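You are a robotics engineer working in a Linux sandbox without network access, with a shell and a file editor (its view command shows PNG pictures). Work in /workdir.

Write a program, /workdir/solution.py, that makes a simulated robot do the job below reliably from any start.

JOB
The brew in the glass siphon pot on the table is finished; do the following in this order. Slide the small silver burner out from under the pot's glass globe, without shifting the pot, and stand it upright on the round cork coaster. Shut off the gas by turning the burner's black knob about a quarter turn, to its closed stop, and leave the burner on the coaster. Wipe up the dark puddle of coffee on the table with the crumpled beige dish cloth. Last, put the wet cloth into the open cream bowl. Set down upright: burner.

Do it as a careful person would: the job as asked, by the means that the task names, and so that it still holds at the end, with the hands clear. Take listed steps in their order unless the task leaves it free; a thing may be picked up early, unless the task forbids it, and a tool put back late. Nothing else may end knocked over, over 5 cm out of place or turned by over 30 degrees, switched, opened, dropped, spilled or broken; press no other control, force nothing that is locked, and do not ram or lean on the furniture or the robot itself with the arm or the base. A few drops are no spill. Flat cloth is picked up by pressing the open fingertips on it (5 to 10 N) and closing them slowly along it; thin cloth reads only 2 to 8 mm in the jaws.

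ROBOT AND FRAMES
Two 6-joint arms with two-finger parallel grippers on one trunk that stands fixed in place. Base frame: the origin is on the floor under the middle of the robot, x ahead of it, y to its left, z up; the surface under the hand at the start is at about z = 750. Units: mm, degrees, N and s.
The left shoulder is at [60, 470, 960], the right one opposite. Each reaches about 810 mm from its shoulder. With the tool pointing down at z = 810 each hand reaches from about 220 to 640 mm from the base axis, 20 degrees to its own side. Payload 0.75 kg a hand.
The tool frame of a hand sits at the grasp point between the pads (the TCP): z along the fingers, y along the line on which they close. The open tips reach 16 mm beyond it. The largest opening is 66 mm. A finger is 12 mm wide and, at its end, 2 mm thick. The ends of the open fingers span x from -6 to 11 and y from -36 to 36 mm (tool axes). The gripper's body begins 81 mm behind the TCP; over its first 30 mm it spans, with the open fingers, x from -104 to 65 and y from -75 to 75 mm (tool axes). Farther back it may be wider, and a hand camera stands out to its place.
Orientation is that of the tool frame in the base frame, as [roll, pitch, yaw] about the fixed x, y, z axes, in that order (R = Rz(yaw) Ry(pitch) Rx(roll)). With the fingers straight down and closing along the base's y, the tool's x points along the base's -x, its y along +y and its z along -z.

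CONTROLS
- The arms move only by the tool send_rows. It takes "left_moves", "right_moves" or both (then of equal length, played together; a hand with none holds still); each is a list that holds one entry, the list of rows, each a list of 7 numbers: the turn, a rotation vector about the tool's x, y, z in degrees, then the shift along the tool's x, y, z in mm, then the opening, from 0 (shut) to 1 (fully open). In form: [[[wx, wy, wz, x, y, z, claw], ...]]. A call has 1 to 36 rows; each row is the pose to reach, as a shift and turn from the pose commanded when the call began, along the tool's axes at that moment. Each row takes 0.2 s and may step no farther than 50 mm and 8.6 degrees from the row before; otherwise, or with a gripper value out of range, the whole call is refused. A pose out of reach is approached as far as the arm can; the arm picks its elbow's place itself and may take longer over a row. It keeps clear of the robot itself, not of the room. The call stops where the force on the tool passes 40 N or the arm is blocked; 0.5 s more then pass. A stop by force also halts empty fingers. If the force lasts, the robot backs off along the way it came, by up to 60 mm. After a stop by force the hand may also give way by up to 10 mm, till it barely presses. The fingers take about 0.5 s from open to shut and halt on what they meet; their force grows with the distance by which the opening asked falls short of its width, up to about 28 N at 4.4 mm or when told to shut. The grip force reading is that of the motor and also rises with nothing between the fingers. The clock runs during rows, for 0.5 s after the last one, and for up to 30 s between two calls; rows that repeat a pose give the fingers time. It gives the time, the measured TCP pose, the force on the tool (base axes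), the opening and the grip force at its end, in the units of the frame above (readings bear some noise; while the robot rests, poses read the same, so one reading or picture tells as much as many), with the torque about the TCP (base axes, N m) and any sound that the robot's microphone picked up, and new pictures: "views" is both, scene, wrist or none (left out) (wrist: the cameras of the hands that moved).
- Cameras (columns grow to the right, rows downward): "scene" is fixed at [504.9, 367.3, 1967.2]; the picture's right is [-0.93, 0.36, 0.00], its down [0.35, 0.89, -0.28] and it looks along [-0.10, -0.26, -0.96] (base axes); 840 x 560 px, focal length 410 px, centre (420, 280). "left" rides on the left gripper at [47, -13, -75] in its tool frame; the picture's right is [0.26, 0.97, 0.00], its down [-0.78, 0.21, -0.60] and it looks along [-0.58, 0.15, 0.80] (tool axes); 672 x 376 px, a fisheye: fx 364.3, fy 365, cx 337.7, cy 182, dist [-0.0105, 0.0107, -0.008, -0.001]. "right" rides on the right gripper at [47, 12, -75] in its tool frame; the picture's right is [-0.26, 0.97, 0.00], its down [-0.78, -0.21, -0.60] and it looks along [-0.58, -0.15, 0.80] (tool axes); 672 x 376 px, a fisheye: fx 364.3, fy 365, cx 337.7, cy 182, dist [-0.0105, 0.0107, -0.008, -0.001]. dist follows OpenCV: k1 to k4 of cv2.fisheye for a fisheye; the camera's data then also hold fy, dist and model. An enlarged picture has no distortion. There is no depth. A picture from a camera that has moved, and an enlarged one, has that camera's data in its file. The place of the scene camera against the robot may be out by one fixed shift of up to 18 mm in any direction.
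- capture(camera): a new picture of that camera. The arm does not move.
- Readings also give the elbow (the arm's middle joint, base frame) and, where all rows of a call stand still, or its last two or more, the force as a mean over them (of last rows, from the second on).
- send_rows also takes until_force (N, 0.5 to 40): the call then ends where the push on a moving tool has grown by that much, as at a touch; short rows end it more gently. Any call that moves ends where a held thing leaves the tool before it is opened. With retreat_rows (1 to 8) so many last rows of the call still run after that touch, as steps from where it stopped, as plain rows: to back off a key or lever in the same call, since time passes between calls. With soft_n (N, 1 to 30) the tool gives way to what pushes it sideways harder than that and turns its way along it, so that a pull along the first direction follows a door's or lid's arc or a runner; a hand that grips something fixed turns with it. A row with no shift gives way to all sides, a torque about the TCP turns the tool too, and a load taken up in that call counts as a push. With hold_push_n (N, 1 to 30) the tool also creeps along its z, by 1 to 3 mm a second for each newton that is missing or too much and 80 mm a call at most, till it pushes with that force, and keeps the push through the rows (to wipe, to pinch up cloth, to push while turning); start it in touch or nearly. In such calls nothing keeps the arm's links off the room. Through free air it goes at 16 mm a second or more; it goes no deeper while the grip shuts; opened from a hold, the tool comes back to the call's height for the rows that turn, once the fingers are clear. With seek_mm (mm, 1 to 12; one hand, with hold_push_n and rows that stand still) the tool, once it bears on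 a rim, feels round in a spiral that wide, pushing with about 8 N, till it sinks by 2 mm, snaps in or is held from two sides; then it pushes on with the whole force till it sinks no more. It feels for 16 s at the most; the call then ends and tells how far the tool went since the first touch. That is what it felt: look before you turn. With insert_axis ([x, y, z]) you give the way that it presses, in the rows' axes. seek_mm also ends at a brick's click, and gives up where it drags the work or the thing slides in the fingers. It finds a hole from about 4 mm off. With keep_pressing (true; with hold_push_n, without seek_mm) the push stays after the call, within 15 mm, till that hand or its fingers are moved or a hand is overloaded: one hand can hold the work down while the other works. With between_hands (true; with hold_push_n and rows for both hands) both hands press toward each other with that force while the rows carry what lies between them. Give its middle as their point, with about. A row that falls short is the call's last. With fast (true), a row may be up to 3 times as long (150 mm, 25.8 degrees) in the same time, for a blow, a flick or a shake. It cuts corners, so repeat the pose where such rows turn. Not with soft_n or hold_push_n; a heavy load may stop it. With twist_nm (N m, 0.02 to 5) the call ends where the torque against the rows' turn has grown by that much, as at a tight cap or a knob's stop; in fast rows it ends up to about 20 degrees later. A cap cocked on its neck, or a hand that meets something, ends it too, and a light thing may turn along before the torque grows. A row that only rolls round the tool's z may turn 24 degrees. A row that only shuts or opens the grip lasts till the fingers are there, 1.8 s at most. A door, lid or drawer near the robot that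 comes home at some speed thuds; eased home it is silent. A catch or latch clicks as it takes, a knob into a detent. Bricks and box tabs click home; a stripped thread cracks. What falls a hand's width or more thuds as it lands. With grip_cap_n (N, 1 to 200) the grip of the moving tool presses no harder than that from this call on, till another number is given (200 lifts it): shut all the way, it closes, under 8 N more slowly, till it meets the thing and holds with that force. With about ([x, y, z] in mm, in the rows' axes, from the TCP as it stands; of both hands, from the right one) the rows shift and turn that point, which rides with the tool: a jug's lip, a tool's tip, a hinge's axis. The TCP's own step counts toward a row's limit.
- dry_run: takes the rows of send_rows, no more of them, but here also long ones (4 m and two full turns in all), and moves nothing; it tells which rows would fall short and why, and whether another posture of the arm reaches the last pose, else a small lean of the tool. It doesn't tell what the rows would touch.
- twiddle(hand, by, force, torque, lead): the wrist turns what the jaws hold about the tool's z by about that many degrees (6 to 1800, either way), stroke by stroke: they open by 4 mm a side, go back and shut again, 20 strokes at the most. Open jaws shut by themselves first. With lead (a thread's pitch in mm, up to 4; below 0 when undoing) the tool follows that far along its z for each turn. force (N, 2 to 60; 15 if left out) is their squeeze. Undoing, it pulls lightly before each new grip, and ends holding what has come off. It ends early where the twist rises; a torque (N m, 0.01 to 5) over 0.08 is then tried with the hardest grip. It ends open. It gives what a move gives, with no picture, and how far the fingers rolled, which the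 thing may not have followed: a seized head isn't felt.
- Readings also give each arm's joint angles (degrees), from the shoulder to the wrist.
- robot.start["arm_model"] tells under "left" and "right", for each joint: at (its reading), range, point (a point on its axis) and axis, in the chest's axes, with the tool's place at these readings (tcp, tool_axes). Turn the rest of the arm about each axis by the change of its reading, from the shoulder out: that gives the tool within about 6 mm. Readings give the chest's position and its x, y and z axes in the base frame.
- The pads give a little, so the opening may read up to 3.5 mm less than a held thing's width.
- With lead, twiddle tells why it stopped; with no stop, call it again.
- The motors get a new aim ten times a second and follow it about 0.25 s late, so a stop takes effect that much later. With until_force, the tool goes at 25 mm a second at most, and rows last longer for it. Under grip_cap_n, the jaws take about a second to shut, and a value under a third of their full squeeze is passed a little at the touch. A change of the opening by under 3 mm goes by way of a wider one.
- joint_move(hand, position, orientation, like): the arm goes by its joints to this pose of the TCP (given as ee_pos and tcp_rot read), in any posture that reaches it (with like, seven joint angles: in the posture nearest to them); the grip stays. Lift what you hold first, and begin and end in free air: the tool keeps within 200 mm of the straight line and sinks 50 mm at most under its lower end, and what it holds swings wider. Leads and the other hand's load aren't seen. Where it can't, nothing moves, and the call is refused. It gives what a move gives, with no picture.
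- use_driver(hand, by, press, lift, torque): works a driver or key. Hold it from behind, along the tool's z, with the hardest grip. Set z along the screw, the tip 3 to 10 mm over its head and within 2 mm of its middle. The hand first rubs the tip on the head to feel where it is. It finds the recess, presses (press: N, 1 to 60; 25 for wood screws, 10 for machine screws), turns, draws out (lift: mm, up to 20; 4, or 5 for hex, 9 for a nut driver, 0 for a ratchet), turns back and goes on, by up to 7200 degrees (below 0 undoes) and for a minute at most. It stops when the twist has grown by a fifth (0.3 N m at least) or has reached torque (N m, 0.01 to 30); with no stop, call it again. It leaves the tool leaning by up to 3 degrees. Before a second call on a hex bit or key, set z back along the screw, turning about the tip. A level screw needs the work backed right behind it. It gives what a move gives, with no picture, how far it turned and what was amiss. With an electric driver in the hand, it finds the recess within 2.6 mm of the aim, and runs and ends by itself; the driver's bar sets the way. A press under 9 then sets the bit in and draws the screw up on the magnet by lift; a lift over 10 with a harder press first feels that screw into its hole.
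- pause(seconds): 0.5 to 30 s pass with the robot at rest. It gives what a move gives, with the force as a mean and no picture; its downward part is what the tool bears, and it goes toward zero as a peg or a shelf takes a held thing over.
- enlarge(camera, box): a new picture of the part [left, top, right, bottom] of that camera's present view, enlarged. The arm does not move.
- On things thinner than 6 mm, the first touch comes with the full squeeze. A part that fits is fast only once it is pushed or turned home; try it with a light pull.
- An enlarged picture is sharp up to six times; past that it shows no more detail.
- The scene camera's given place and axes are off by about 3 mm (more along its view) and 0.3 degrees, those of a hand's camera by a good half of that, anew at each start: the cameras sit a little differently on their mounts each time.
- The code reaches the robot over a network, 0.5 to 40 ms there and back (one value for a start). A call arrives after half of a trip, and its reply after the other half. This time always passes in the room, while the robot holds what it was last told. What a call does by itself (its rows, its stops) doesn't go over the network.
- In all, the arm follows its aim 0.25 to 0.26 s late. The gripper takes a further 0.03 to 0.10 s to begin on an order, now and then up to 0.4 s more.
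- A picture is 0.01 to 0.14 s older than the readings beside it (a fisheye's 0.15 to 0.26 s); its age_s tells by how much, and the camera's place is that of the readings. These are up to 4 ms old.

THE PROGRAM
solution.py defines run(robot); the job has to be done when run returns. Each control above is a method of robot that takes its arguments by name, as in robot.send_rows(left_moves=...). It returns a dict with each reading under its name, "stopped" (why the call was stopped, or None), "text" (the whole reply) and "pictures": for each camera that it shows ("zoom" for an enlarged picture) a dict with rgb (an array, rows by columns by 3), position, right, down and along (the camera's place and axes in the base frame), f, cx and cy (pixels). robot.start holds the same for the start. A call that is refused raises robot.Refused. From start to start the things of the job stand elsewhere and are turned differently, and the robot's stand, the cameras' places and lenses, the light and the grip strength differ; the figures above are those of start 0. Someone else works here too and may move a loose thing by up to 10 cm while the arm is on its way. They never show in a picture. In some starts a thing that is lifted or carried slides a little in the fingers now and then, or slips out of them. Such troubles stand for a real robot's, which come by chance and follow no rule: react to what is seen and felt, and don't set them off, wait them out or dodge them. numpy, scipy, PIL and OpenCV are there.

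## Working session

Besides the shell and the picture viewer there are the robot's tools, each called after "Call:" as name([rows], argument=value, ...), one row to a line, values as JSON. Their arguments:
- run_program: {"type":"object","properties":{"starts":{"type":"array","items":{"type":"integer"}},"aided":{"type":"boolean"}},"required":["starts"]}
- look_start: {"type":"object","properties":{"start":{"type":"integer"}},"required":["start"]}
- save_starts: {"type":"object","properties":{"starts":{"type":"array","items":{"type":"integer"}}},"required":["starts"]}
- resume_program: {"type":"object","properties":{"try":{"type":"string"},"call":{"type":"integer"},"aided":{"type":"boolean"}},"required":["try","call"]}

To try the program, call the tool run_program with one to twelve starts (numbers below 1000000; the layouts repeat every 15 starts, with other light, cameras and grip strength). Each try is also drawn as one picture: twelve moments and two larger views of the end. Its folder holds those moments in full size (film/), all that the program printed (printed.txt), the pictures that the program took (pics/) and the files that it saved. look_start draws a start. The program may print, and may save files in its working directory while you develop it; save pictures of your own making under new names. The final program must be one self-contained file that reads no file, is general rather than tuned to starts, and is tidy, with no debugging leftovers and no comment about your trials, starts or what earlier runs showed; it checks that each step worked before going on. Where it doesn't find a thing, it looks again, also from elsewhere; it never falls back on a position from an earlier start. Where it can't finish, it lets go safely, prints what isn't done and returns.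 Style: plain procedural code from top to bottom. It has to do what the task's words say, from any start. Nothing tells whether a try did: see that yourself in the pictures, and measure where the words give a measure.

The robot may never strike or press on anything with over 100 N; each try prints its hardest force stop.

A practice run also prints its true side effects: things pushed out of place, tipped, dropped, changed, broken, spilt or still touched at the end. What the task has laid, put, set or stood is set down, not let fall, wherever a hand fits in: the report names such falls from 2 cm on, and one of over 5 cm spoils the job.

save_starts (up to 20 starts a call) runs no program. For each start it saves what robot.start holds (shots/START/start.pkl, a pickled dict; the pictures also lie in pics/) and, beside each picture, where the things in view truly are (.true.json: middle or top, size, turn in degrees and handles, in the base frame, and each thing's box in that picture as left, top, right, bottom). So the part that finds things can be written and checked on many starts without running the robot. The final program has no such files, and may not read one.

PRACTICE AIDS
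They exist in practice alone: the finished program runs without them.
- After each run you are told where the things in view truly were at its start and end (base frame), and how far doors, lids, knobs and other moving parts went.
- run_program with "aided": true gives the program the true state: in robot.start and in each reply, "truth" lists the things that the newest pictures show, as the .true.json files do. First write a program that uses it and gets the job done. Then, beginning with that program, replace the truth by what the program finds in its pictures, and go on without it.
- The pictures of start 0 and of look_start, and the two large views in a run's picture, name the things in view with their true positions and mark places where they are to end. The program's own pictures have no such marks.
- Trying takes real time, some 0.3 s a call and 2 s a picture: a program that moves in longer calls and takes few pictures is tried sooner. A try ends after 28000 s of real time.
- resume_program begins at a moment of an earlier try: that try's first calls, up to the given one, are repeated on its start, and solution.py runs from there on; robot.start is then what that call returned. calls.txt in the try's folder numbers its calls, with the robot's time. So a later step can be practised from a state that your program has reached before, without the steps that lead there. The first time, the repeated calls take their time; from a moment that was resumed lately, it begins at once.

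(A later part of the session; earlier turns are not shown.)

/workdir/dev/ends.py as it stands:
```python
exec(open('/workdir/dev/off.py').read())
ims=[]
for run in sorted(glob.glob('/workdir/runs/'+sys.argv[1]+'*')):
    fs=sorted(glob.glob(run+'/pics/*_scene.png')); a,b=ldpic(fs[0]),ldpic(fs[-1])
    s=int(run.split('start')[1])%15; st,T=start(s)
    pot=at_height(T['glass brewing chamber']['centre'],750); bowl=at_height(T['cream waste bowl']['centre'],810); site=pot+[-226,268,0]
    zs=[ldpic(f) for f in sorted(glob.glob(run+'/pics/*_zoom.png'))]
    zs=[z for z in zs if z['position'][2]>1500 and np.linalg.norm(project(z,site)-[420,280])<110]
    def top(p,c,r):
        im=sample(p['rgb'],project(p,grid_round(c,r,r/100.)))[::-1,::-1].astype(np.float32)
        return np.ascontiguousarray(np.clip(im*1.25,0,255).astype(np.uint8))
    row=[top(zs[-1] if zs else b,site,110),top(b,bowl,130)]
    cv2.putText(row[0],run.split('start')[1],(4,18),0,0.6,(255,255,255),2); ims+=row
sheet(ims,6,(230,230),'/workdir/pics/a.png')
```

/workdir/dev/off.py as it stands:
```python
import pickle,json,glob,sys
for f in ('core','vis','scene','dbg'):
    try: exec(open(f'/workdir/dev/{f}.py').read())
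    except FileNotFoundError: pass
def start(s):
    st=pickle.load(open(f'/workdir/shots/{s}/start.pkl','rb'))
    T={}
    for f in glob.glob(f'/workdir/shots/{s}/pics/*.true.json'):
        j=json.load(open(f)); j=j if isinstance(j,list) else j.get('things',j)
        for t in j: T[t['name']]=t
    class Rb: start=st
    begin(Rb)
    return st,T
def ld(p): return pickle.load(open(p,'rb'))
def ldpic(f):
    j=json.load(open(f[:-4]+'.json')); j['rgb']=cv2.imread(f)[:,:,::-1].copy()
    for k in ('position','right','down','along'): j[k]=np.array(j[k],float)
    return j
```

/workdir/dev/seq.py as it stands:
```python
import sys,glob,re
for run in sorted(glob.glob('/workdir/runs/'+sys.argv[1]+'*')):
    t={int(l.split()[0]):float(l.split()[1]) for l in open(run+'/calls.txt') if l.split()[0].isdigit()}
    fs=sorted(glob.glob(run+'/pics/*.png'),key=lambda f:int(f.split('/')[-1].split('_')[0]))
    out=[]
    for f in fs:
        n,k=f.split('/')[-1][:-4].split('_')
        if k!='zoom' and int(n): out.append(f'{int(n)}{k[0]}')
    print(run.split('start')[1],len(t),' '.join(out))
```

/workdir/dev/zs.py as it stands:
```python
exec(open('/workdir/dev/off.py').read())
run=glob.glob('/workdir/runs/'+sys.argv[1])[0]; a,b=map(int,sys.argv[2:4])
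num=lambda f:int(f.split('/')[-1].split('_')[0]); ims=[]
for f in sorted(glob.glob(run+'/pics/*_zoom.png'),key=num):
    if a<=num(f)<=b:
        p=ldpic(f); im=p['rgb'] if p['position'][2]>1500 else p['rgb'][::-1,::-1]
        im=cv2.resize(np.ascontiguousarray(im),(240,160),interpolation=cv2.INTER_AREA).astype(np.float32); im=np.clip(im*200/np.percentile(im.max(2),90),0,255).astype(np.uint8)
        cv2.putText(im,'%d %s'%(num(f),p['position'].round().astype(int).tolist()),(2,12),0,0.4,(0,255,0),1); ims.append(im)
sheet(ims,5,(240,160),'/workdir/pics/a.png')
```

View /workdir/pics/a.png

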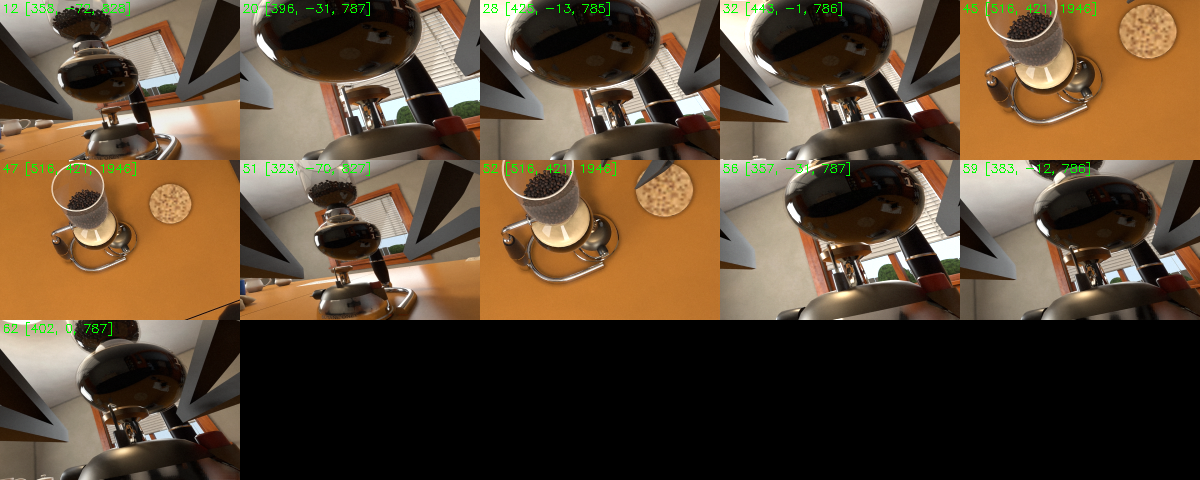

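Call:
run_program(starts=[160130,271131,382132,493133,604134,715135,826136,937137,148138,259139,370140,481141])

```text
start 160130: the program ran to its end; ended at 488 s after 283 calls; force stops 0; side effects: none; picture: runs/043_start160130/film.png
truly, at the start (base frame, mm): butane burner middle [580.0, 80.0, 792.0], turned -180.0 degrees; coaster middle [289.0, 31.0, 753.0], turned 161.0 degrees; beige dish cloth middle [546.0, 439.0, 761.0], its own corners [[571.0, 416.0, 753.0], [509.0, 305.0, 754.0], [419.0, 523.0, 754.0], [655.0, 538.0, 755.0]], 68% lying open; cream waste bowl middle [340.0, 602.0, 784.0], turned 67.0 degrees; glass brewing chamber middle [580.0, 80.0, 979.0], turned 180.0 degrees; smoked plastic grounds cup middle [309.0, -271.0, 778.0], turned 172.0 degrees; glass siphon pot middle [604.0, 80.0, 850.0], turned 180.0 degrees; black coffee scoop middle [420.0, -280.0, 756.0], turned 142.0 degrees; paper towel middle [471.0, -183.0, 753.0], its own corners [[588.0, -154.0, 752.0], [392.0, -105.0, 760.0], [361.0, -215.0, 751.0], [564.0, -265.0, 751.0]], 93% lying open; black chamber stand middle [488.0, -214.0, 786.0], turned -180.0 degrees; bamboo stirring paddle middle [527.0, -196.0, 772.0], turned 142.0 degrees; igniter button middle [580.0, 47.0, 795.0], slid to -0.0 (shut 0.0, open 4.0)
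truly, at the end (base frame, mm): butane burner middle [292.0, 36.0, 798.0], turned 168.0 degrees; coaster middle [292.0, 34.0, 753.0], turned 156.0 degrees; gas knob middle [300.0, 72.0, 795.0], turned to -0.0 degrees (shut 0.0, open 120.0); beige dish cloth middle [341.0, 624.0, 792.0], its own corners [[334.0, 616.0, 761.0], [309.0, 626.0, 763.0], [306.0, 604.0, 761.0], [351.0, 634.0, 767.0]], 18% lying open; cream waste bowl middle [337.0, 608.0, 784.0], turned 67.0 degrees; black coffee scoop middle [420.0, -280.0, 756.0], turned 142.0 degrees; black chamber stand middle [488.0, -214.0, 786.0], turned -180.0 degrees; smoked plastic grounds cup middle [309.0, -271.0, 778.0], turned 172.0 degrees; bamboo stirring paddle middle [527.0, -196.0, 772.0], turned 142.0 degrees; igniter button middle [286.0, 3.0, 801.0], slid to -0.0 (shut 0.0, open 4.0); paper towel middle [471.0, -183.0, 753.0], its own corners [[588.0, -154.0, 752.0], [392.0, -105.0, 760.0], [361.0, -215.0, 751.0], [564.0, -265.0, 751.0]], 93% lying open
truly, parts that move: igniter button slides from 0 (shut) to 4 (open) mm: -0 at the start, -0 to -0 on the way, -0 at the end; gas knob turns from 0 (shut) to 120 (open) degrees: 90 at the start, -0 to 90 on the way, -0 at the end
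The job is done.

start 271131: the program ran to its end; ended at 392 s after 228 calls; force stops 0; side effects: none; picture: runs/043_start271131/film.png
truly, at the start (base frame, mm): butane burner middle [580.0, -20.0, 792.0], turned -180.0 degrees; coaster middle [262.0, -116.0, 753.0], turned -44.0 degrees; gas knob middle [580.0, 17.0, 789.0], turned to 90.0 degrees (shut 0.0, open 120.0); beige dish cloth middle [546.0, 339.0, 761.0], its own corners [[571.0, 316.0, 753.0], [509.0, 205.0, 754.0], [419.0, 423.0, 754.0], [655.0, 438.0, 755.0]], 68% lying open; cream waste bowl middle [264.0, 542.0, 784.0], turned 2.0 degrees; glass brewing chamber middle [580.0, -20.0, 979.0], turned 180.0 degrees; igniter button middle [580.0, -53.0, 795.0], slid to -0.0 (shut 0.0, open 4.0); glass siphon pot middle [604.0, -20.0, 850.0], turned 180.0 degrees; paper towel middle [471.0, -283.0, 753.0], its own corners [[588.0, -254.0, 752.0], [392.0, -205.0, 760.0], [361.0, -315.0, 751.0], [564.0, -365.0, 751.0]], 93% lying open; bamboo stirring paddle middle [527.0, -296.0, 772.0], turned 142.0 degrees; black chamber stand middle [488.0, -314.0, 786.0], turned -180.0 degrees; smoked plastic grounds cup middle [309.0, -371.0, 778.0], turned 172.0 degrees; black coffee scoop middle [420.0, -380.0, 756.0], turned 142.0 degrees
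truly, at the end (base frame, mm): butane burner middle [262.0, -129.0, 798.0], turned 157.0 degrees; coaster middle [262.0, -130.0, 753.0], turned -41.0 degrees; gas knob middle [277.0, -95.0, 795.0], turned to 0.0 degrees (shut 0.0, open 120.0); beige dish cloth middle [257.0, 553.0, 792.0], its own corners [[265.0, 551.0, 761.0], [250.0, 553.0, 760.0], [187.0, 537.0, 778.0], [296.0, 572.0, 772.0]], 21% lying open; cream waste bowl middle [264.0, 542.0, 784.0], turned 2.0 degrees; black coffee scoop middle [420.0, -380.0, 756.0], turned 142.0 degrees; black chamber stand middle [488.0, -314.0, 786.0], turned -180.0 degrees; bamboo stirring paddle middle [527.0, -296.0, 772.0], turned 142.0 degrees; smoked plastic grounds cup middle [309.0, -371.0, 778.0], turned 172.0 degrees; paper towel middle [471.0, -283.0, 753.0], its own corners [[588.0, -254.0, 752.0], [392.0, -205.0, 760.0], [361.0, -315.0, 751.0], [564.0, -365.0, 751.0]], 93% lying open; igniter button middle [249.0, -160.0, 801.0], slid to -0.0 (shut 0.0, open 4.0); glass brewing chamber middle [580.0, -20.0, 979.0], turned 180.0 degrees
truly, parts that move: gas knob turns from 0 (shut) to 120 (open) degrees: 90 at the start, -0 to 90 on the way, 0 at the end; igniter button slides from 0 (shut) to 4 (open) mm: -0 at the start, -0 to -0 on the way, -0 at the end
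The job is done.

start 382132: the program ran to its end; ended at 374 s after 206 calls; force stops 0; side effects: none; picture: runs/043_start382132/film.png
truly, at the start (base frame, mm): butane burner middle [580.0, 30.0, 792.0], turned -180.0 degrees; coaster middle [438.0, -20.0, 753.0], turned 125.0 degrees; gas knob middle [580.0, 67.0, 789.0], turned to 90.0 degrees (shut 0.0, open 120.0); beige dish cloth middle [546.0, 389.0, 761.0], its own corners [[571.0, 366.0, 753.0], [509.0, 255.0, 754.0], [419.0, 473.0, 754.0], [655.0, 488.0, 755.0]], 68% lying open; cream waste bowl middle [259.0, 548.0, 784.0], turned 75.0 degrees; glass brewing chamber middle [580.0, 30.0, 979.0], turned 180.0 degrees; paper towel middle [471.0, -233.0, 753.0], its own corners [[588.0, -204.0, 752.0], [392.0, -155.0, 760.0], [361.0, -265.0, 751.0], [564.0, -315.0, 751.0]], 93% lying open; smoked plastic grounds cup middle [309.0, -321.0, 778.0], turned 172.0 degrees; black chamber stand middle [488.0, -264.0, 786.0], turned -180.0 degrees; bamboo stirring paddle middle [527.0, -246.0, 772.0], turned 142.0 degrees; black coffee scoop middle [420.0, -330.0, 756.0], turned 142.0 degrees; igniter button middle [580.0, -3.0, 795.0], slid to -0.0 (shut 0.0, open 4.0); glass siphon pot middle [604.0, 30.0, 850.0], turned 180.0 degrees
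truly, at the end (base frame, mm): butane burner middle [440.0, -9.0, 798.0], turned -144.0 degrees; coaster middle [438.0, -14.0, 753.0], turned 125.0 degrees; gas knob middle [418.0, 21.0, 795.0], turned to 0.0 degrees (shut 0.0, open 120.0); beige dish cloth middle [258.0, 540.0, 791.0], its own corners [[264.0, 525.0, 761.0], [263.0, 533.0, 761.0], [230.0, 599.0, 797.0], [292.0, 579.0, 771.0]], 19% lying open; cream waste bowl middle [262.0, 548.0, 784.0], turned 78.0 degrees; black coffee scoop middle [420.0, -330.0, 756.0], turned 142.0 degrees; black chamber stand middle [488.0, -264.0, 786.0], turned -180.0 degrees; smoked plastic grounds cup middle [309.0, -321.0, 778.0], turned 172.0 degrees; bamboo stirring paddle middle [527.0, -246.0, 772.0], turned 142.0 degrees; paper towel middle [471.0, -233.0, 753.0], its own corners [[588.0, -204.0, 752.0], [392.0, -155.0, 760.0], [361.0, -265.0, 751.0], [564.0, -315.0, 751.0]], 93% lying open; igniter button middle [459.0, -36.0, 801.0], slid to -0.0 (shut 0.0, open 4.0)
truly, parts that move: gas knob turns from 0 (shut) to 120 (open) degrees: 90 at the start, -0 to 90 on the way, 0 at the end; igniter button slides from 0 (shut) to 4 (open) mm: -0 at the start, -0 to -0 on the way, -0 at the end
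The job is done.

start 493133: the program ran to its end; ended at 440 s after 236 calls; force stops 0; side effects: none; picture: runs/043_start493133/film.png
truly, at the start (base frame, mm): butane burner middle [530.0, -20.0, 792.0], turned 180.0 degrees; coaster middle [235.0, -126.0, 753.0], turned -138.0 degrees; beige dish cloth middle [496.0, 338.0, 761.0], its own corners [[521.0, 316.0, 753.0], [460.0, 205.0, 754.0], [369.0, 423.0, 754.0], [605.0, 437.0, 755.0]], 68% lying open; cream waste bowl middle [398.0, 510.0, 784.0], turned -48.0 degrees; glass brewing chamber middle [530.0, -20.0, 979.0], turned 180.0 degrees; bamboo stirring paddle middle [477.0, -296.0, 772.0], turned 142.0 degrees; paper towel middle [421.0, -284.0, 753.0], its own corners [[538.0, -254.0, 752.0], [342.0, -205.0, 760.0], [310.0, -315.0, 751.0], [514.0, -365.0, 751.0]], 93% lying open; black chamber stand middle [438.0, -314.0, 786.0], turned 180.0 degrees; glass siphon pot middle [554.0, -20.0, 850.0], turned 180.0 degrees; black coffee scoop middle [370.0, -380.0, 756.0], turned 142.0 degrees; smoked plastic grounds cup middle [259.0, -371.0, 778.0], turned 172.0 degrees
truly, at the end (base frame, mm): butane burner middle [240.0, -121.0, 798.0], turned 147.0 degrees; coaster middle [237.0, -119.0, 753.0], turned -138.0 degrees; gas knob middle [260.0, -90.0, 795.0], turned to 0.0 degrees (shut 0.0, open 120.0); beige dish cloth middle [407.0, 509.0, 791.0], its own corners [[401.0, 486.0, 761.0], [371.0, 502.0, 760.0], [347.0, 486.0, 786.0], [417.0, 528.0, 761.0]], 16% lying open; cream waste bowl middle [398.0, 510.0, 784.0], turned -48.0 degrees; black chamber stand middle [438.0, -314.0, 786.0], turned 180.0 degrees; bamboo stirring paddle middle [477.0, -296.0,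 772.0], turned 142.0 degrees; black coffee scoop middle [370.0, -380.0, 756.0], turned 142.0 degrees; paper towel middle [421.0, -284.0, 753.0], its own corners [[538.0, -254.0, 752.0], [342.0, -205.0, 760.0], [310.0, -315.0, 751.0], [514.0, -365.0, 751.0]], 93% lying open; smoked plastic grounds cup middle [259.0, -371.0, 778.0], turned 172.0 degrees; glass brewing chamber middle [530.0, -20.0, 979.0], turned 180.0 degrees; igniter button middle [222.0, -149.0, 801.0], slid to -0.0 (shut 0.0, open 4.0); glass siphon pot middle [554.0, -20.0, 850.0], turned 180.0 degrees
truly, parts that move: gas knob turns from 0 (shut) to 120 (open) degrees: 90 at the start, -0 to 90 on the way, 0 at the end; igniter button slides from 0 (shut) to 4 (open) mm: -0 at the start, -0 to -0 on the way, -0 at the end
The job is done.

start 604134: the program ran to its end; ended at 388 s after 129 calls; force stops 0; side effects: none; picture: runs/043_start604134/film.png
truly, at the start (base frame, mm): butane burner middle [530.0, 30.0, 792.0], turned -180.0 degrees; coaster middle [276.0, -69.0, 753.0], turned -69.0 degrees; gas knob middle [530.0, 67.0, 789.0], turned to 90.0 degrees (shut 0.0, open 120.0); beige dish cloth middle [496.0, 389.0, 761.0], its own corners [[521.0, 366.0, 753.0], [459.0, 255.0, 754.0], [369.0, 473.0, 754.0], [605.0, 488.0, 755.0]], 68% lying open; cream waste bowl middle [293.0, 630.0, 784.0], turned -152.0 degrees; glass brewing chamber middle [530.0, 30.0, 979.0], turned 180.0 degrees; igniter button middle [530.0, -3.0, 795.0], slid to -0.0 (shut 0.0, open 4.0); glass siphon pot middle [554.0, 30.0, 850.0], turned 180.0 degrees; paper towel middle [421.0, -233.0, 753.0], its own corners [[538.0, -204.0, 752.0], [342.0, -155.0, 760.0], [311.0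, -265.0, 751.0], [514.0, -315.0, 751.0]], 93% lying open; bamboo stirring paddle middle [477.0, -246.0, 772.0], turned 142.0 degrees; black chamber stand middle [438.0, -264.0, 786.0], turned -180.0 degrees; black coffee scoop middle [370.0, -330.0, 756.0], turned 142.0 degrees; smoked plastic grounds cup middle [259.0, -321.0, 778.0], turned 172.0 degrees
truly, at the end (base frame, mm): butane burner middle [530.0, 30.0, 792.0], turned -180.0 degrees; coaster middle [276.0, -69.0, 753.0], turned -69.0 degrees; gas knob middle [530.0, 67.0, 789.0], turned to 90.0 degrees (shut 0.0, open 120.0); beige dish cloth middle [496.0, 389.0, 761.0], its own corners [[521.0, 366.0, 753.0], [459.0, 255.0, 754.0], [369.0, 473.0, 754.0], [605.0, 488.0, 755.0]], 68% lying open; cream waste bowl middle [293.0, 630.0, 784.0], turned -152.0 degrees; black chamber stand middle [438.0, -264.0, 786.0], turned -180.0 degrees; black coffee scoop middle [370.0, -330.0, 756.0], turned 142.0 degrees; bamboo stirring paddle middle [477.0, -246.0, 772.0], turned 142.0 degrees; paper towel middle [421.0, -233.0, 753.0], its own corners [[538.0, -204.0, 752.0], [342.0, -155.0, 760.0], [311.0, -265.0, 751.0], [514.0, -315.0, 751.0]], 93% lying open; smoked plastic grounds cup middle [259.0, -321.0, 778.0], turned 172.0 degrees; mug middle [550.0, 750.0, 797.0], turned -160.0 degrees; glass brewing chamber middle [530.0, 30.0, 979.0], turned 180.0 degrees; teaspoon middle [490.0, 880.0, 757.0], turned -10.0 degrees
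truly, parts that move: gas knob turns from 0 (shut) to 120 (open) degrees: 90 at the start, 90 to 90 on the way, 90 at the end; igniter button slides from 0 (shut) to 4 (open) mm: -0 at the start, -0 to -0 on the way, -0 at the end
Stopping: the burner does not get onto the coaster. Not done: burner onto the coaster; gas shut off; puddle wiped up; cloth into the bowl; burner left on the coaster.

start 715135: the program ran to its end; ended at 337 s after 193 calls; force stops 0; side effects: none; picture: runs/043_start715135/film.png
truly, at the start (base frame, mm): butane burner middle [580.0, 30.0, 792.0], turned -180.0 degrees; coaster middle [421.0, -68.0, 753.0], turned 53.0 degrees; gas knob middle [580.0, 67.0, 789.0], turned to 90.0 degrees (shut 0.0, open 120.0); beige dish cloth middle [546.0, 389.0, 761.0], its own corners [[571.0, 366.0, 753.0], [509.0, 255.0, 754.0], [419.0, 473.0, 754.0], [655.0, 488.0, 755.0]], 68% lying open; cream waste bowl middle [286.0, 642.0, 784.0], turned 120.0 degrees; glass brewing chamber middle [580.0, 30.0, 979.0], turned 180.0 degrees; smoked plastic grounds cup middle [309.0, -321.0, 778.0], turned 172.0 degrees; paper towel middle [471.0, -233.0, 753.0], its own corners [[588.0, -204.0, 752.0], [392.0, -155.0, 760.0], [361.0, -265.0, 751.0], [564.0, -315.0, 751.0]], 93% lying open; black chamber stand middle [488.0, -264.0, 786.0], turned -180.0 degrees; black coffee scoop middle [420.0, -330.0, 756.0], turned 142.0 degrees; bamboo stirring paddle middle [527.0, -246.0, 772.0], turned 142.0 degrees; igniter button middle [580.0, -3.0, 795.0], slid to -0.0 (shut 0.0, open 4.0); glass siphon pot middle [604.0, 30.0, 850.0], turned 180.0 degrees
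truly, at the end (base frame, mm): butane burner middle [426.0, -60.0, 798.0], turned -146.0 degrees; coaster middle [422.0, -64.0, 753.0], turned 53.0 degrees; gas knob middle [405.0, -29.0, 795.0], turned to -0.0 degrees (shut 0.0, open 120.0); beige dish cloth middle [289.0, 639.0, 790.0], its own corners [[302.0, 622.0, 761.0], [266.0, 627.0, 761.0], [270.0, 621.0, 760.0], [303.0, 669.0, 762.0]], 17% lying open; cream waste bowl middle [286.0, 642.0, 784.0], turned 121.0 degrees; black coffee scoop middle [420.0, -330.0, 756.0], turned 142.0 degrees; black chamber stand middle [488.0, -264.0, 786.0], turned -180.0 degrees; smoked plastic grounds cup middle [309.0, -321.0, 778.0], turned 172.0 degrees; bamboo stirring paddle middle [527.0, -246.0, 772.0], turned 142.0 degrees; paper towel middle [471.0, -233.0, 753.0], its own corners [[588.0, -204.0, 752.0], [392.0, -155.0, 760.0], [361.0, -265.0, 751.0], [564.0, -315.0, 751.0]], 93% lying open; igniter button middle [445.0, -87.0, 801.0], slid to -0.0 (shut 0.0, open 4.0)
truly, parts that move: gas knob turns from 0 (shut) to 120 (open) degrees: 90 at the start, -0 to 90 on the way, -0 at the end; igniter button slides from 0 (shut) to 4 (open) mm: -0 at the start, -0 to -0 on the way, -0 at the end
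The job is done.

start 826136: the program ran to its end; ended at 408 s after 235 calls; force stops 0; side effects: none; picture: runs/043_start826136/film.png
truly, at the start (base frame, mm): butane burner middle [530.0, 30.0, 792.0], turned -180.0 degrees; coaster middle [221.0, -117.0, 753.0], turned -28.0 degrees; gas knob middle [530.0, 67.0, 789.0], turned to 90.0 degrees (shut 0.0, open 120.0); beige dish cloth middle [496.0, 389.0, 761.0], its own corners [[521.0, 366.0, 753.0], [459.0, 255.0, 754.0], [369.0, 473.0, 754.0], [605.0, 488.0, 755.0]], 68% lying open; cream waste bowl middle [272.0, 542.0, 784.0], turned 65.0 degrees; glass brewing chamber middle [530.0, 30.0, 979.0], turned 180.0 degrees; paper towel middle [421.0, -233.0, 753.0], its own corners [[538.0, -204.0, 752.0], [342.0, -155.0, 760.0], [311.0, -265.0, 751.0], [514.0, -315.0, 751.0]], 93% lying open; bamboo stirring paddle middle [477.0, -246.0, 772.0], turned 142.0 degrees; black chamber stand middle [438.0, -264.0, 786.0], turned -180.0 degrees; igniter button middle [530.0, -3.0, 795.0], slid to -0.0 (shut 0.0, open 4.0); glass siphon pot middle [554.0, 30.0, 850.0], turned 180.0 degrees; black coffee scoop middle [370.0, -330.0, 756.0], turned 142.0 degrees; smoked plastic grounds cup middle [259.0, -321.0, 778.0], turned 172.0 degrees
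truly, at the end (base frame, mm): butane burner middle [226.0, -126.0, 798.0], turned 147.0 degrees; coaster middle [220.0, -122.0, 753.0], turned -29.0 degrees; gas knob middle [246.0, -95.0, 795.0], turned to -0.0 degrees (shut 0.0, open 120.0); beige dish cloth middle [289.0, 546.0, 794.0], its own corners [[269.0, 550.0, 761.0], [264.0, 582.0, 769.0], [210.0, 505.0, 824.0], [274.0, 562.0, 761.0]], 19% lying open; cream waste bowl middle [272.0, 542.0, 784.0], turned 66.0 degrees; black chamber stand middle [438.0, -264.0, 786.0], turned -180.0 degrees; black coffee scoop middle [370.0, -330.0, 756.0], turned 142.0 degrees; bamboo stirring paddle middle [477.0, -246.0, 772.0], turned 142.0 degrees; paper towel middle [421.0, -233.0, 753.0], its own corners [[538.0, -204.0, 752.0], [342.0, -155.0, 760.0], [311.0, -265.0, 751.0], [514.0, -315.0, 751.0]], 93% lying open; smoked plastic grounds cup middle [259.0, -321.0, 778.0], turned 172.0 degrees; igniter button middle [208.0, -154.0, 801.0], slid to -0.0 (shut 0.0, open 4.0); glass brewing chamber middle [530.0, 30.0, 979.0], turned 180.0 degrees
truly, parts that move: gas knob turns from 0 (shut) to 120 (open) degrees: 90 at the start, -0 to 90 on the way, -0 at the end; igniter button slides from 0 (shut) to 4 (open) mm: -0 at the start, -0 to -0 on the way, -0 at the end
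The job is done.

start 937137: the program ran to its end; ended at 441 s after 244 calls; force stops 0; side effects: none; picture: runs/043_start937137/film.png
truly, at the start (base frame, mm): butane burner middle [530.0, 30.0, 792.0], turned -180.0 degrees; coaster middle [236.0, -112.0, 753.0], turned 73.0 degrees; beige dish cloth middle [496.0, 389.0, 761.0], its own corners [[521.0, 366.0, 753.0], [459.0, 255.0, 754.0], [369.0, 473.0, 754.0], [605.0, 488.0, 755.0]], 68% lying open; cream waste bowl middle [358.0, 599.0, 784.0], turned 66.0 degrees; glass brewing chamber middle [530.0, 30.0, 979.0], turned 180.0 degrees; paper towel middle [421.0, -233.0, 753.0], its own corners [[538.0, -204.0, 752.0], [342.0, -155.0, 760.0], [311.0, -265.0, 751.0], [514.0, -315.0, 751.0]], 93% lying open; black chamber stand middle [438.0, -264.0, 786.0], turned -180.0 degrees; bamboo stirring paddle middle [477.0, -246.0, 772.0], turned 142.0 degrees; black coffee scoop middle [370.0, -330.0, 756.0], turned 142.0 degrees; smoked plastic grounds cup middle [259.0, -321.0, 778.0], turned 172.0 degrees; glass siphon pot middle [554.0, 30.0, 850.0], turned 180.0 degrees
truly, at the end (base frame, mm): butane burner middle [245.0, -113.0, 798.0], turned 152.0 degrees; coaster middle [233.0, -116.0, 753.0], turned 74.0 degrees; gas knob middle [263.0, -80.0, 795.0], turned to 0.0 degrees (shut 0.0, open 120.0); beige dish cloth middle [361.0, 596.0, 790.0], its own corners [[390.0, 594.0, 760.0], [339.0, 572.0, 760.0], [293.0, 599.0, 814.0], [372.0, 628.0, 762.0]], 17% lying open; cream waste bowl middle [358.0, 599.0, 784.0], turned 66.0 degrees; black chamber stand middle [438.0, -264.0, 786.0], turned -180.0 degrees; black coffee scoop middle [370.0, -330.0, 756.0], turned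 142.0 degrees; bamboo stirring paddle middle [477.0, -246.0, 772.0], turned 142.0 degrees; paper towel middle [421.0, -233.0, 753.0], its own corners [[538.0, -204.0, 752.0], [342.0, -155.0, 760.0], [311.0, -265.0, 751.0], [514.0, -315.0, 751.0]], 93% lying open; smoked plastic grounds cup middle [259.0, -321.0, 778.0], turned 172.0 degrees; igniter button middle [229.0, -142.0, 801.0], slid to -0.0 (shut 0.0, open 4.0); glass brewing chamber middle [530.0, 30.0, 979.0], turned -180.0 degrees
truly, parts that move: igniter button slides from 0 (shut) to 4 (open) mm: -0 at the start, -0 to -0 on the way, -0 at the end; gas knob turns from 0 (shut) to 120 (open) degrees: 90 at the start, -0 to 90 on the way, 0 at the end
The job is done.

start 148138: the program ran to its end; ended at 327 s after 190 calls; force stops 0; side effects: none; picture: runs/043_start148138/film.png
truly, at the start (base frame, mm): butane burner middle [580.0, 30.0, 792.0], turned -180.0 degrees; coaster middle [365.0, -7.0, 753.0], turned 39.0 degrees; beige dish cloth middle [545.0, 389.0, 761.0], its own corners [[571.0, 366.0, 753.0], [509.0, 255.0, 754.0], [424.0, 462.0, 772.0], [652.0, 490.0, 755.0]], 68% lying open; cream waste bowl middle [407.0, 517.0, 784.0], turned 3.0 degrees; glass brewing chamber middle [580.0, 30.0, 979.0], turned 180.0 degrees; igniter button middle [580.0, -3.0, 795.0], slid to -0.0 (shut 0.0, open 4.0); paper towel middle [471.0, -233.0, 753.0], its own corners [[588.0, -204.0, 752.0], [392.0, -155.0, 760.0], [361.0, -265.0, 751.0], [564.0, -315.0, 751.0]], 93% lying open; glass siphon pot middle [604.0, 30.0, 850.0], turned 180.0 degrees; bamboo stirring paddle middle [527.0, -246.0, 772.0], turned 142.0 degrees; black chamber stand middle [488.0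, -264.0, 786.0], turned -180.0 degrees; smoked plastic grounds cup middle [309.0, -321.0, 778.0], turned 172.0 degrees; black coffee scoop middle [420.0, -330.0, 756.0], turned 142.0 degrees
truly, at the end (base frame, mm): butane burner middle [363.0, 3.0, 798.0], turned -155.0 degrees; coaster middle [364.0, 0.0, 753.0], turned 40.0 degrees; gas knob middle [347.0, 37.0, 795.0], turned to -0.0 degrees (shut 0.0, open 120.0); beige dish cloth middle [412.0, 518.0, 791.0], its own corners [[405.0, 485.0, 761.0], [374.0, 501.0, 766.0], [378.0, 531.0, 762.0], [436.0, 542.0, 770.0]], 18% lying open; cream waste bowl middle [407.0, 517.0, 784.0], turned 3.0 degrees; black coffee scoop middle [420.0, -330.0, 756.0], turned 142.0 degrees; black chamber stand middle [488.0, -264.0, 786.0], turned -180.0 degrees; smoked plastic grounds cup middle [309.0, -321.0, 778.0], turned 172.0 degrees; bamboo stirring paddle middle [527.0, -246.0, 772.0], turned 142.0 degrees; paper towel middle [471.0, -233.0, 753.0], its own corners [[588.0, -204.0, 752.0], [392.0, -155.0, 760.0], [361.0, -265.0, 751.0], [564.0, -315.0, 751.0]], 93% lying open; igniter button middle [377.0, -27.0, 801.0], slid to -0.0 (shut 0.0, open 4.0); glass brewing chamber middle [580.0, 30.0, 979.0], turned 180.0 degrees
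truly, parts that move: igniter button slides from 0 (shut) to 4 (open) mm: -0 at the start, -0 to -0 on the way, -0 at the end; gas knob turns from 0 (shut) to 120 (open) degrees: 90 at the start, -0 to 90 on the way, -0 at the end
The job is done.

start 259139: the program ran to its end; ended at 397 s after 226 calls; force stops 0; side effects: none; picture: runs/043_start259139/film.png
truly, at the start (base frame, mm): butane burner middle [580.0, 30.0, 792.0], turned 180.0 degrees; coaster middle [267.0, -107.0, 753.0], turned -131.0 degrees; gas knob middle [580.0, 67.0, 789.0], turned to 90.0 degrees (shut 0.0, open 120.0); beige dish cloth middle [546.0, 388.0, 761.0], its own corners [[572.0, 366.0, 753.0], [510.0, 255.0, 754.0], [419.0, 473.0, 754.0], [655.0, 487.0, 755.0]], 68% lying open; cream waste bowl middle [269.0, 564.0, 784.0], turned -92.0 degrees; glass brewing chamber middle [580.0, 30.0, 979.0], turned 180.0 degrees; smoked plastic grounds cup middle [309.0, -321.0, 778.0], turned 172.0 degrees; paper towel middle [471.0, -234.0, 753.0], its own corners [[588.0, -204.0, 752.0], [392.0, -155.0, 760.0], [360.0, -265.0, 751.0], [564.0, -315.0, 751.0]], 93% lying open; black coffee scoop middle [420.0, -330.0, 756.0], turned 142.0 degrees; igniter button middle [580.0, -3.0, 795.0], slid to -0.0 (shut 0.0, open 4.0); black chamber stand middle [488.0, -264.0, 786.0], turned 180.0 degrees; glass siphon pot middle [604.0, 30.0, 850.0], turned 180.0 degrees; bamboo stirring paddle middle [527.0, -246.0, 772.0], turned 142.0 degrees
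truly, at the end (base frame, mm): butane burner middle [270.0, -100.0, 798.0], turned 156.0 degrees; coaster middle [269.0, -104.0, 753.0], turned -131.0 degrees; gas knob middle [285.0, -66.0, 795.0], turned to -0.0 degrees (shut 0.0, open 120.0); beige dish cloth middle [274.0, 557.0, 791.0], its own corners [[296.0, 553.0, 761.0], [262.0, 542.0, 760.0], [219.0, 586.0, 797.0], [314.0, 575.0, 781.0]], 18% lying open; cream waste bowl middle [269.0, 564.0, 784.0], turned -92.0 degrees; black coffee scoop middle [420.0, -330.0, 756.0], turned 142.0 degrees; black chamber stand middle [488.0, -264.0, 786.0], turned 180.0 degrees; smoked plastic grounds cup middle [309.0, -321.0, 778.0], turned 172.0 degrees; bamboo stirring paddle middle [527.0, -246.0, 772.0], turned 142.0 degrees; paper towel middle [471.0, -234.0, 753.0], its own corners [[588.0, -204.0, 752.0], [392.0, -155.0, 760.0], [360.0, -265.0, 751.0], [564.0, -315.0, 751.0]], 93% lying open; igniter button middle [256.0, -131.0, 801.0], slid to -0.0 (shut 0.0, open 4.0)
truly, parts that move: gas knob turns from 0 (shut) to 120 (open) degrees: 90 at the start, -0 to 90 on the way, -0 at the end; igniter button slides from 0 (shut) to 4 (open) mm: -0 at the start, -0 to -0 on the way, -0 at the end
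The job is done.

start 370140: the program ran to its end; ended at 325 s after 184 calls; force stops 0; side effects: none; picture: runs/043_start370140/film.png
truly, at the start (base frame, mm): butane burner middle [530.0, 30.0, 792.0], turned 180.0 degrees; coaster middle [347.0, -11.0, 753.0], turned -107.0 degrees; gas knob middle [530.0, 67.0, 789.0], turned to 90.0 degrees (shut 0.0, open 120.0); beige dish cloth middle [496.0, 388.0, 761.0], its own corners [[522.0, 366.0, 753.0], [460.0, 255.0, 754.0], [369.0, 473.0, 754.0], [605.0, 487.0, 755.0]], 68% lying open; cream waste bowl middle [405.0, 573.0, 784.0], turned 5.0 degrees; glass brewing chamber middle [530.0, 30.0, 979.0], turned 180.0 degrees; glass siphon pot middle [554.0, 30.0, 850.0], turned 180.0 degrees; igniter button middle [530.0, -3.0, 795.0], slid to -0.0 (shut 0.0, open 4.0); paper towel middle [421.0, -234.0, 753.0], its own corners [[538.0, -204.0, 752.0], [342.0, -155.0, 760.0], [310.0, -265.0, 751.0], [514.0, -315.0, 751.0]], 93% lying open; bamboo stirring paddle middle [477.0, -246.0, 772.0], turned 142.0 degrees; black chamber stand middle [438.0, -264.0, 786.0], turned 180.0 degrees; smoked plastic grounds cup middle [259.0, -321.0, 778.0], turned 172.0 degrees; black coffee scoop middle [370.0, -330.0, 756.0], turned 142.0 degrees
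truly, at the end (base frame, mm): butane burner middle [349.0, 0.0, 798.0], turned -164.0 degrees; coaster middle [348.0, -6.0, 753.0], turned -107.0 degrees; gas knob middle [339.0, 36.0, 795.0], turned to -0.0 degrees (shut 0.0, open 120.0); beige dish cloth middle [412.0, 569.0, 790.0], its own corners [[424.0, 548.0, 761.0], [379.0, 554.0, 762.0], [370.0, 595.0, 770.0], [416.0, 592.0, 760.0]], 17% lying open; cream waste bowl middle [405.0, 572.0, 784.0], turned 5.0 degrees; black chamber stand middle [438.0, -264.0, 786.0], turned 180.0 degrees; black coffee scoop middle [370.0, -330.0, 756.0], turned 142.0 degrees; bamboo stirring paddle middle [477.0, -246.0, 772.0], turned 142.0 degrees; paper towel middle [421.0, -234.0, 753.0], its own corners [[538.0, -204.0, 752.0], [342.0, -155.0, 760.0], [310.0, -265.0, 751.0], [514.0, -315.0, 751.0]], 93% lying open; smoked plastic grounds cup middle [259.0, -321.0, 778.0], turned 172.0 degrees; igniter button middle [358.0, -32.0, 801.0], slid to -0.0 (shut 0.0, open 4.0); glass brewing chamber middle [530.0, 30.0, 979.0], turned 180.0 degrees
truly, parts that move: gas knob turns from 0 (shut) to 120 (open) degrees: 90 at the start, -0 to 90 on the way, -0 at the end; igniter button slides from 0 (shut) to 4 (open) mm: -0 at the start, -0 to -0 on the way, -0 at the end
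The job is done.

start 481141: the program ran to its end; ended at 347 s after 191 calls; force stops 0; side effects: none; picture: runs/043_start481141/film.png
truly, at the start (base frame, mm): butane burner middle [580.0, -20.0, 792.0], turned 180.0 degrees; coaster middle [419.0, -97.0, 753.0], turned -51.0 degrees; gas knob middle [580.0, 17.0, 789.0], turned to 90.0 degrees (shut 0.0, open 120.0); beige dish cloth middle [546.0, 338.0, 761.0], its own corners [[571.0, 316.0, 753.0], [510.0, 205.0, 754.0], [419.0, 423.0, 754.0], [655.0, 437.0, 755.0]], 68% lying open; cream waste bowl middle [287.0, 493.0, 784.0], turned -166.0 degrees; glass brewing chamber middle [580.0, -20.0, 979.0], turned 180.0 degrees; igniter button middle [580.0, -53.0, 795.0], slid to -0.0 (shut 0.0, open 4.0); glass siphon pot middle [604.0, -20.0, 850.0], turned 180.0 degrees; paper towel middle [471.0, -284.0, 753.0], its own corners [[588.0, -254.0, 752.0], [392.0, -205.0, 760.0], [360.0, -315.0, 751.0], [564.0, -365.0, 751.0]], 93% lying open; bamboo stirring paddle middle [527.0, -296.0, 772.0], turned 142.0 degrees; black chamber stand middle [488.0, -314.0, 786.0], turned 180.0 degrees; smoked plastic grounds cup middle [309.0, -371.0, 778.0], turned 172.0 degrees; black coffee scoop middle [420.0, -380.0, 756.0], turned 142.0 degrees
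truly, at the end (base frame, mm): butane burner middle [414.0, -94.0, 798.0], turned -148.0 degrees; coaster middle [414.0, -97.0, 753.0], turned -52.0 degrees; gas knob middle [394.0, -62.0, 795.0], turned to -0.0 degrees (shut 0.0, open 120.0); beige dish cloth middle [294.0, 487.0, 794.0], its own corners [[301.0, 470.0, 760.0], [260.0, 498.0, 761.0], [253.0, 492.0, 764.0], [302.0, 518.0, 760.0]], 18% lying open; cream waste bowl middle [287.0, 493.0, 784.0], turned -166.0 degrees; black coffee scoop middle [420.0, -380.0, 756.0], turned 142.0 degrees; black chamber stand middle [488.0, -314.0, 786.0], turned 180.0 degrees; bamboo stirring paddle middle [527.0, -296.0, 772.0], turned 142.0 degrees; smoked plastic grounds cup middle [309.0, -371.0, 778.0], turned 172.0 degrees; paper towel middle [471.0, -284.0, 753.0], its own corners [[588.0, -254.0, 752.0], [392.0, -205.0, 760.0], [360.0, -315.0, 751.0], [564.0, -365.0, 751.0]], 93% lying open; igniter button middle [431.0, -122.0, 801.0], slid to -0.0 (shut 0.0, open 4.0); glass brewing chamber middle [580.0, -20.0, 979.0], turned 180.0 degrees
truly, parts that move: gas knob turns from 0 (shut) to 120 (open) degrees: 90 at the start, -0 to 90 on the way, -0 at the end; igniter button slides from 0 (shut) to 4 (open) mm: -0 at the start, -0 to -0 on the way, -0 at the end
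The job is done.
```

```bash
cd /workdir; python3 dev/ends.py 043; cp pics/a.png pics/ends043.png; python3 dev/seq.py 043; python3 dev/zs.py 043_start604134 1 48; sed -n 1,40p runs/043_start604134/calls.txt | awk '{printf "%s:%s%s ",$1,$2,substr($4,1,1)}'
```

```text
148138 190 6s 8s 40s 135s 137s 139l 142l 221s
160130 283 6s 8s 82s 129s 155s 239s 241s 243l 246l 319s
259139 226 6s 8s 38s 82s 177s 179s 181l 184l 258s
271131 228 6s 8s 38s 83s 179s 181s 183l 186l 261s
370140 184 6s 8s 36s 130s 132s 134l 137l 214s
382132 206 6s 8s 36s 131s 133s 135l 138l 218s 238s
481141 191 6s 8s 43s 135s 137s 139l 142l 221s
493133 236 6s 8s 43s 105s 188s 190s 192l 195l 270s
604134 129 6s 8s 28s 48s 63s 78s 93s 110s 124s 137s 150s
715135 193 6s 8s 44s 140s 142s 144l 147l 224s
826136 235 6s 8s 37s 80s 167s 169s 171l 174l 248s 268s
937137 244 6s 8s 43s 108s 195s 197s 199l 202l 278s
1:0.1e 2:0.5e 3:2.9j 4:6.0j 5:6.0c 6:6.3e 7:6.6c 8:6.8e 9:8.8j 10:10.9s 11:10.9e 12:21.0s 13:21.0e 14:32.1s 15:33.5s 16:33.5e 17:41.2s 18:43.2s 19:45.0s 20:45.0e 21:47.8j 22:47.8e 23:52.5c 24:52.8e 25:55.1j 26:57.2s 27:57.2e 28:67.6s 29:67.6e 30:79.6s 31:80.9s 32:80.9e 33:87.1s 34:89.0s 35:90.8s 36:90.8e 37:93.7j 38:93.7e 39:98.8c 40:99.0e 
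```

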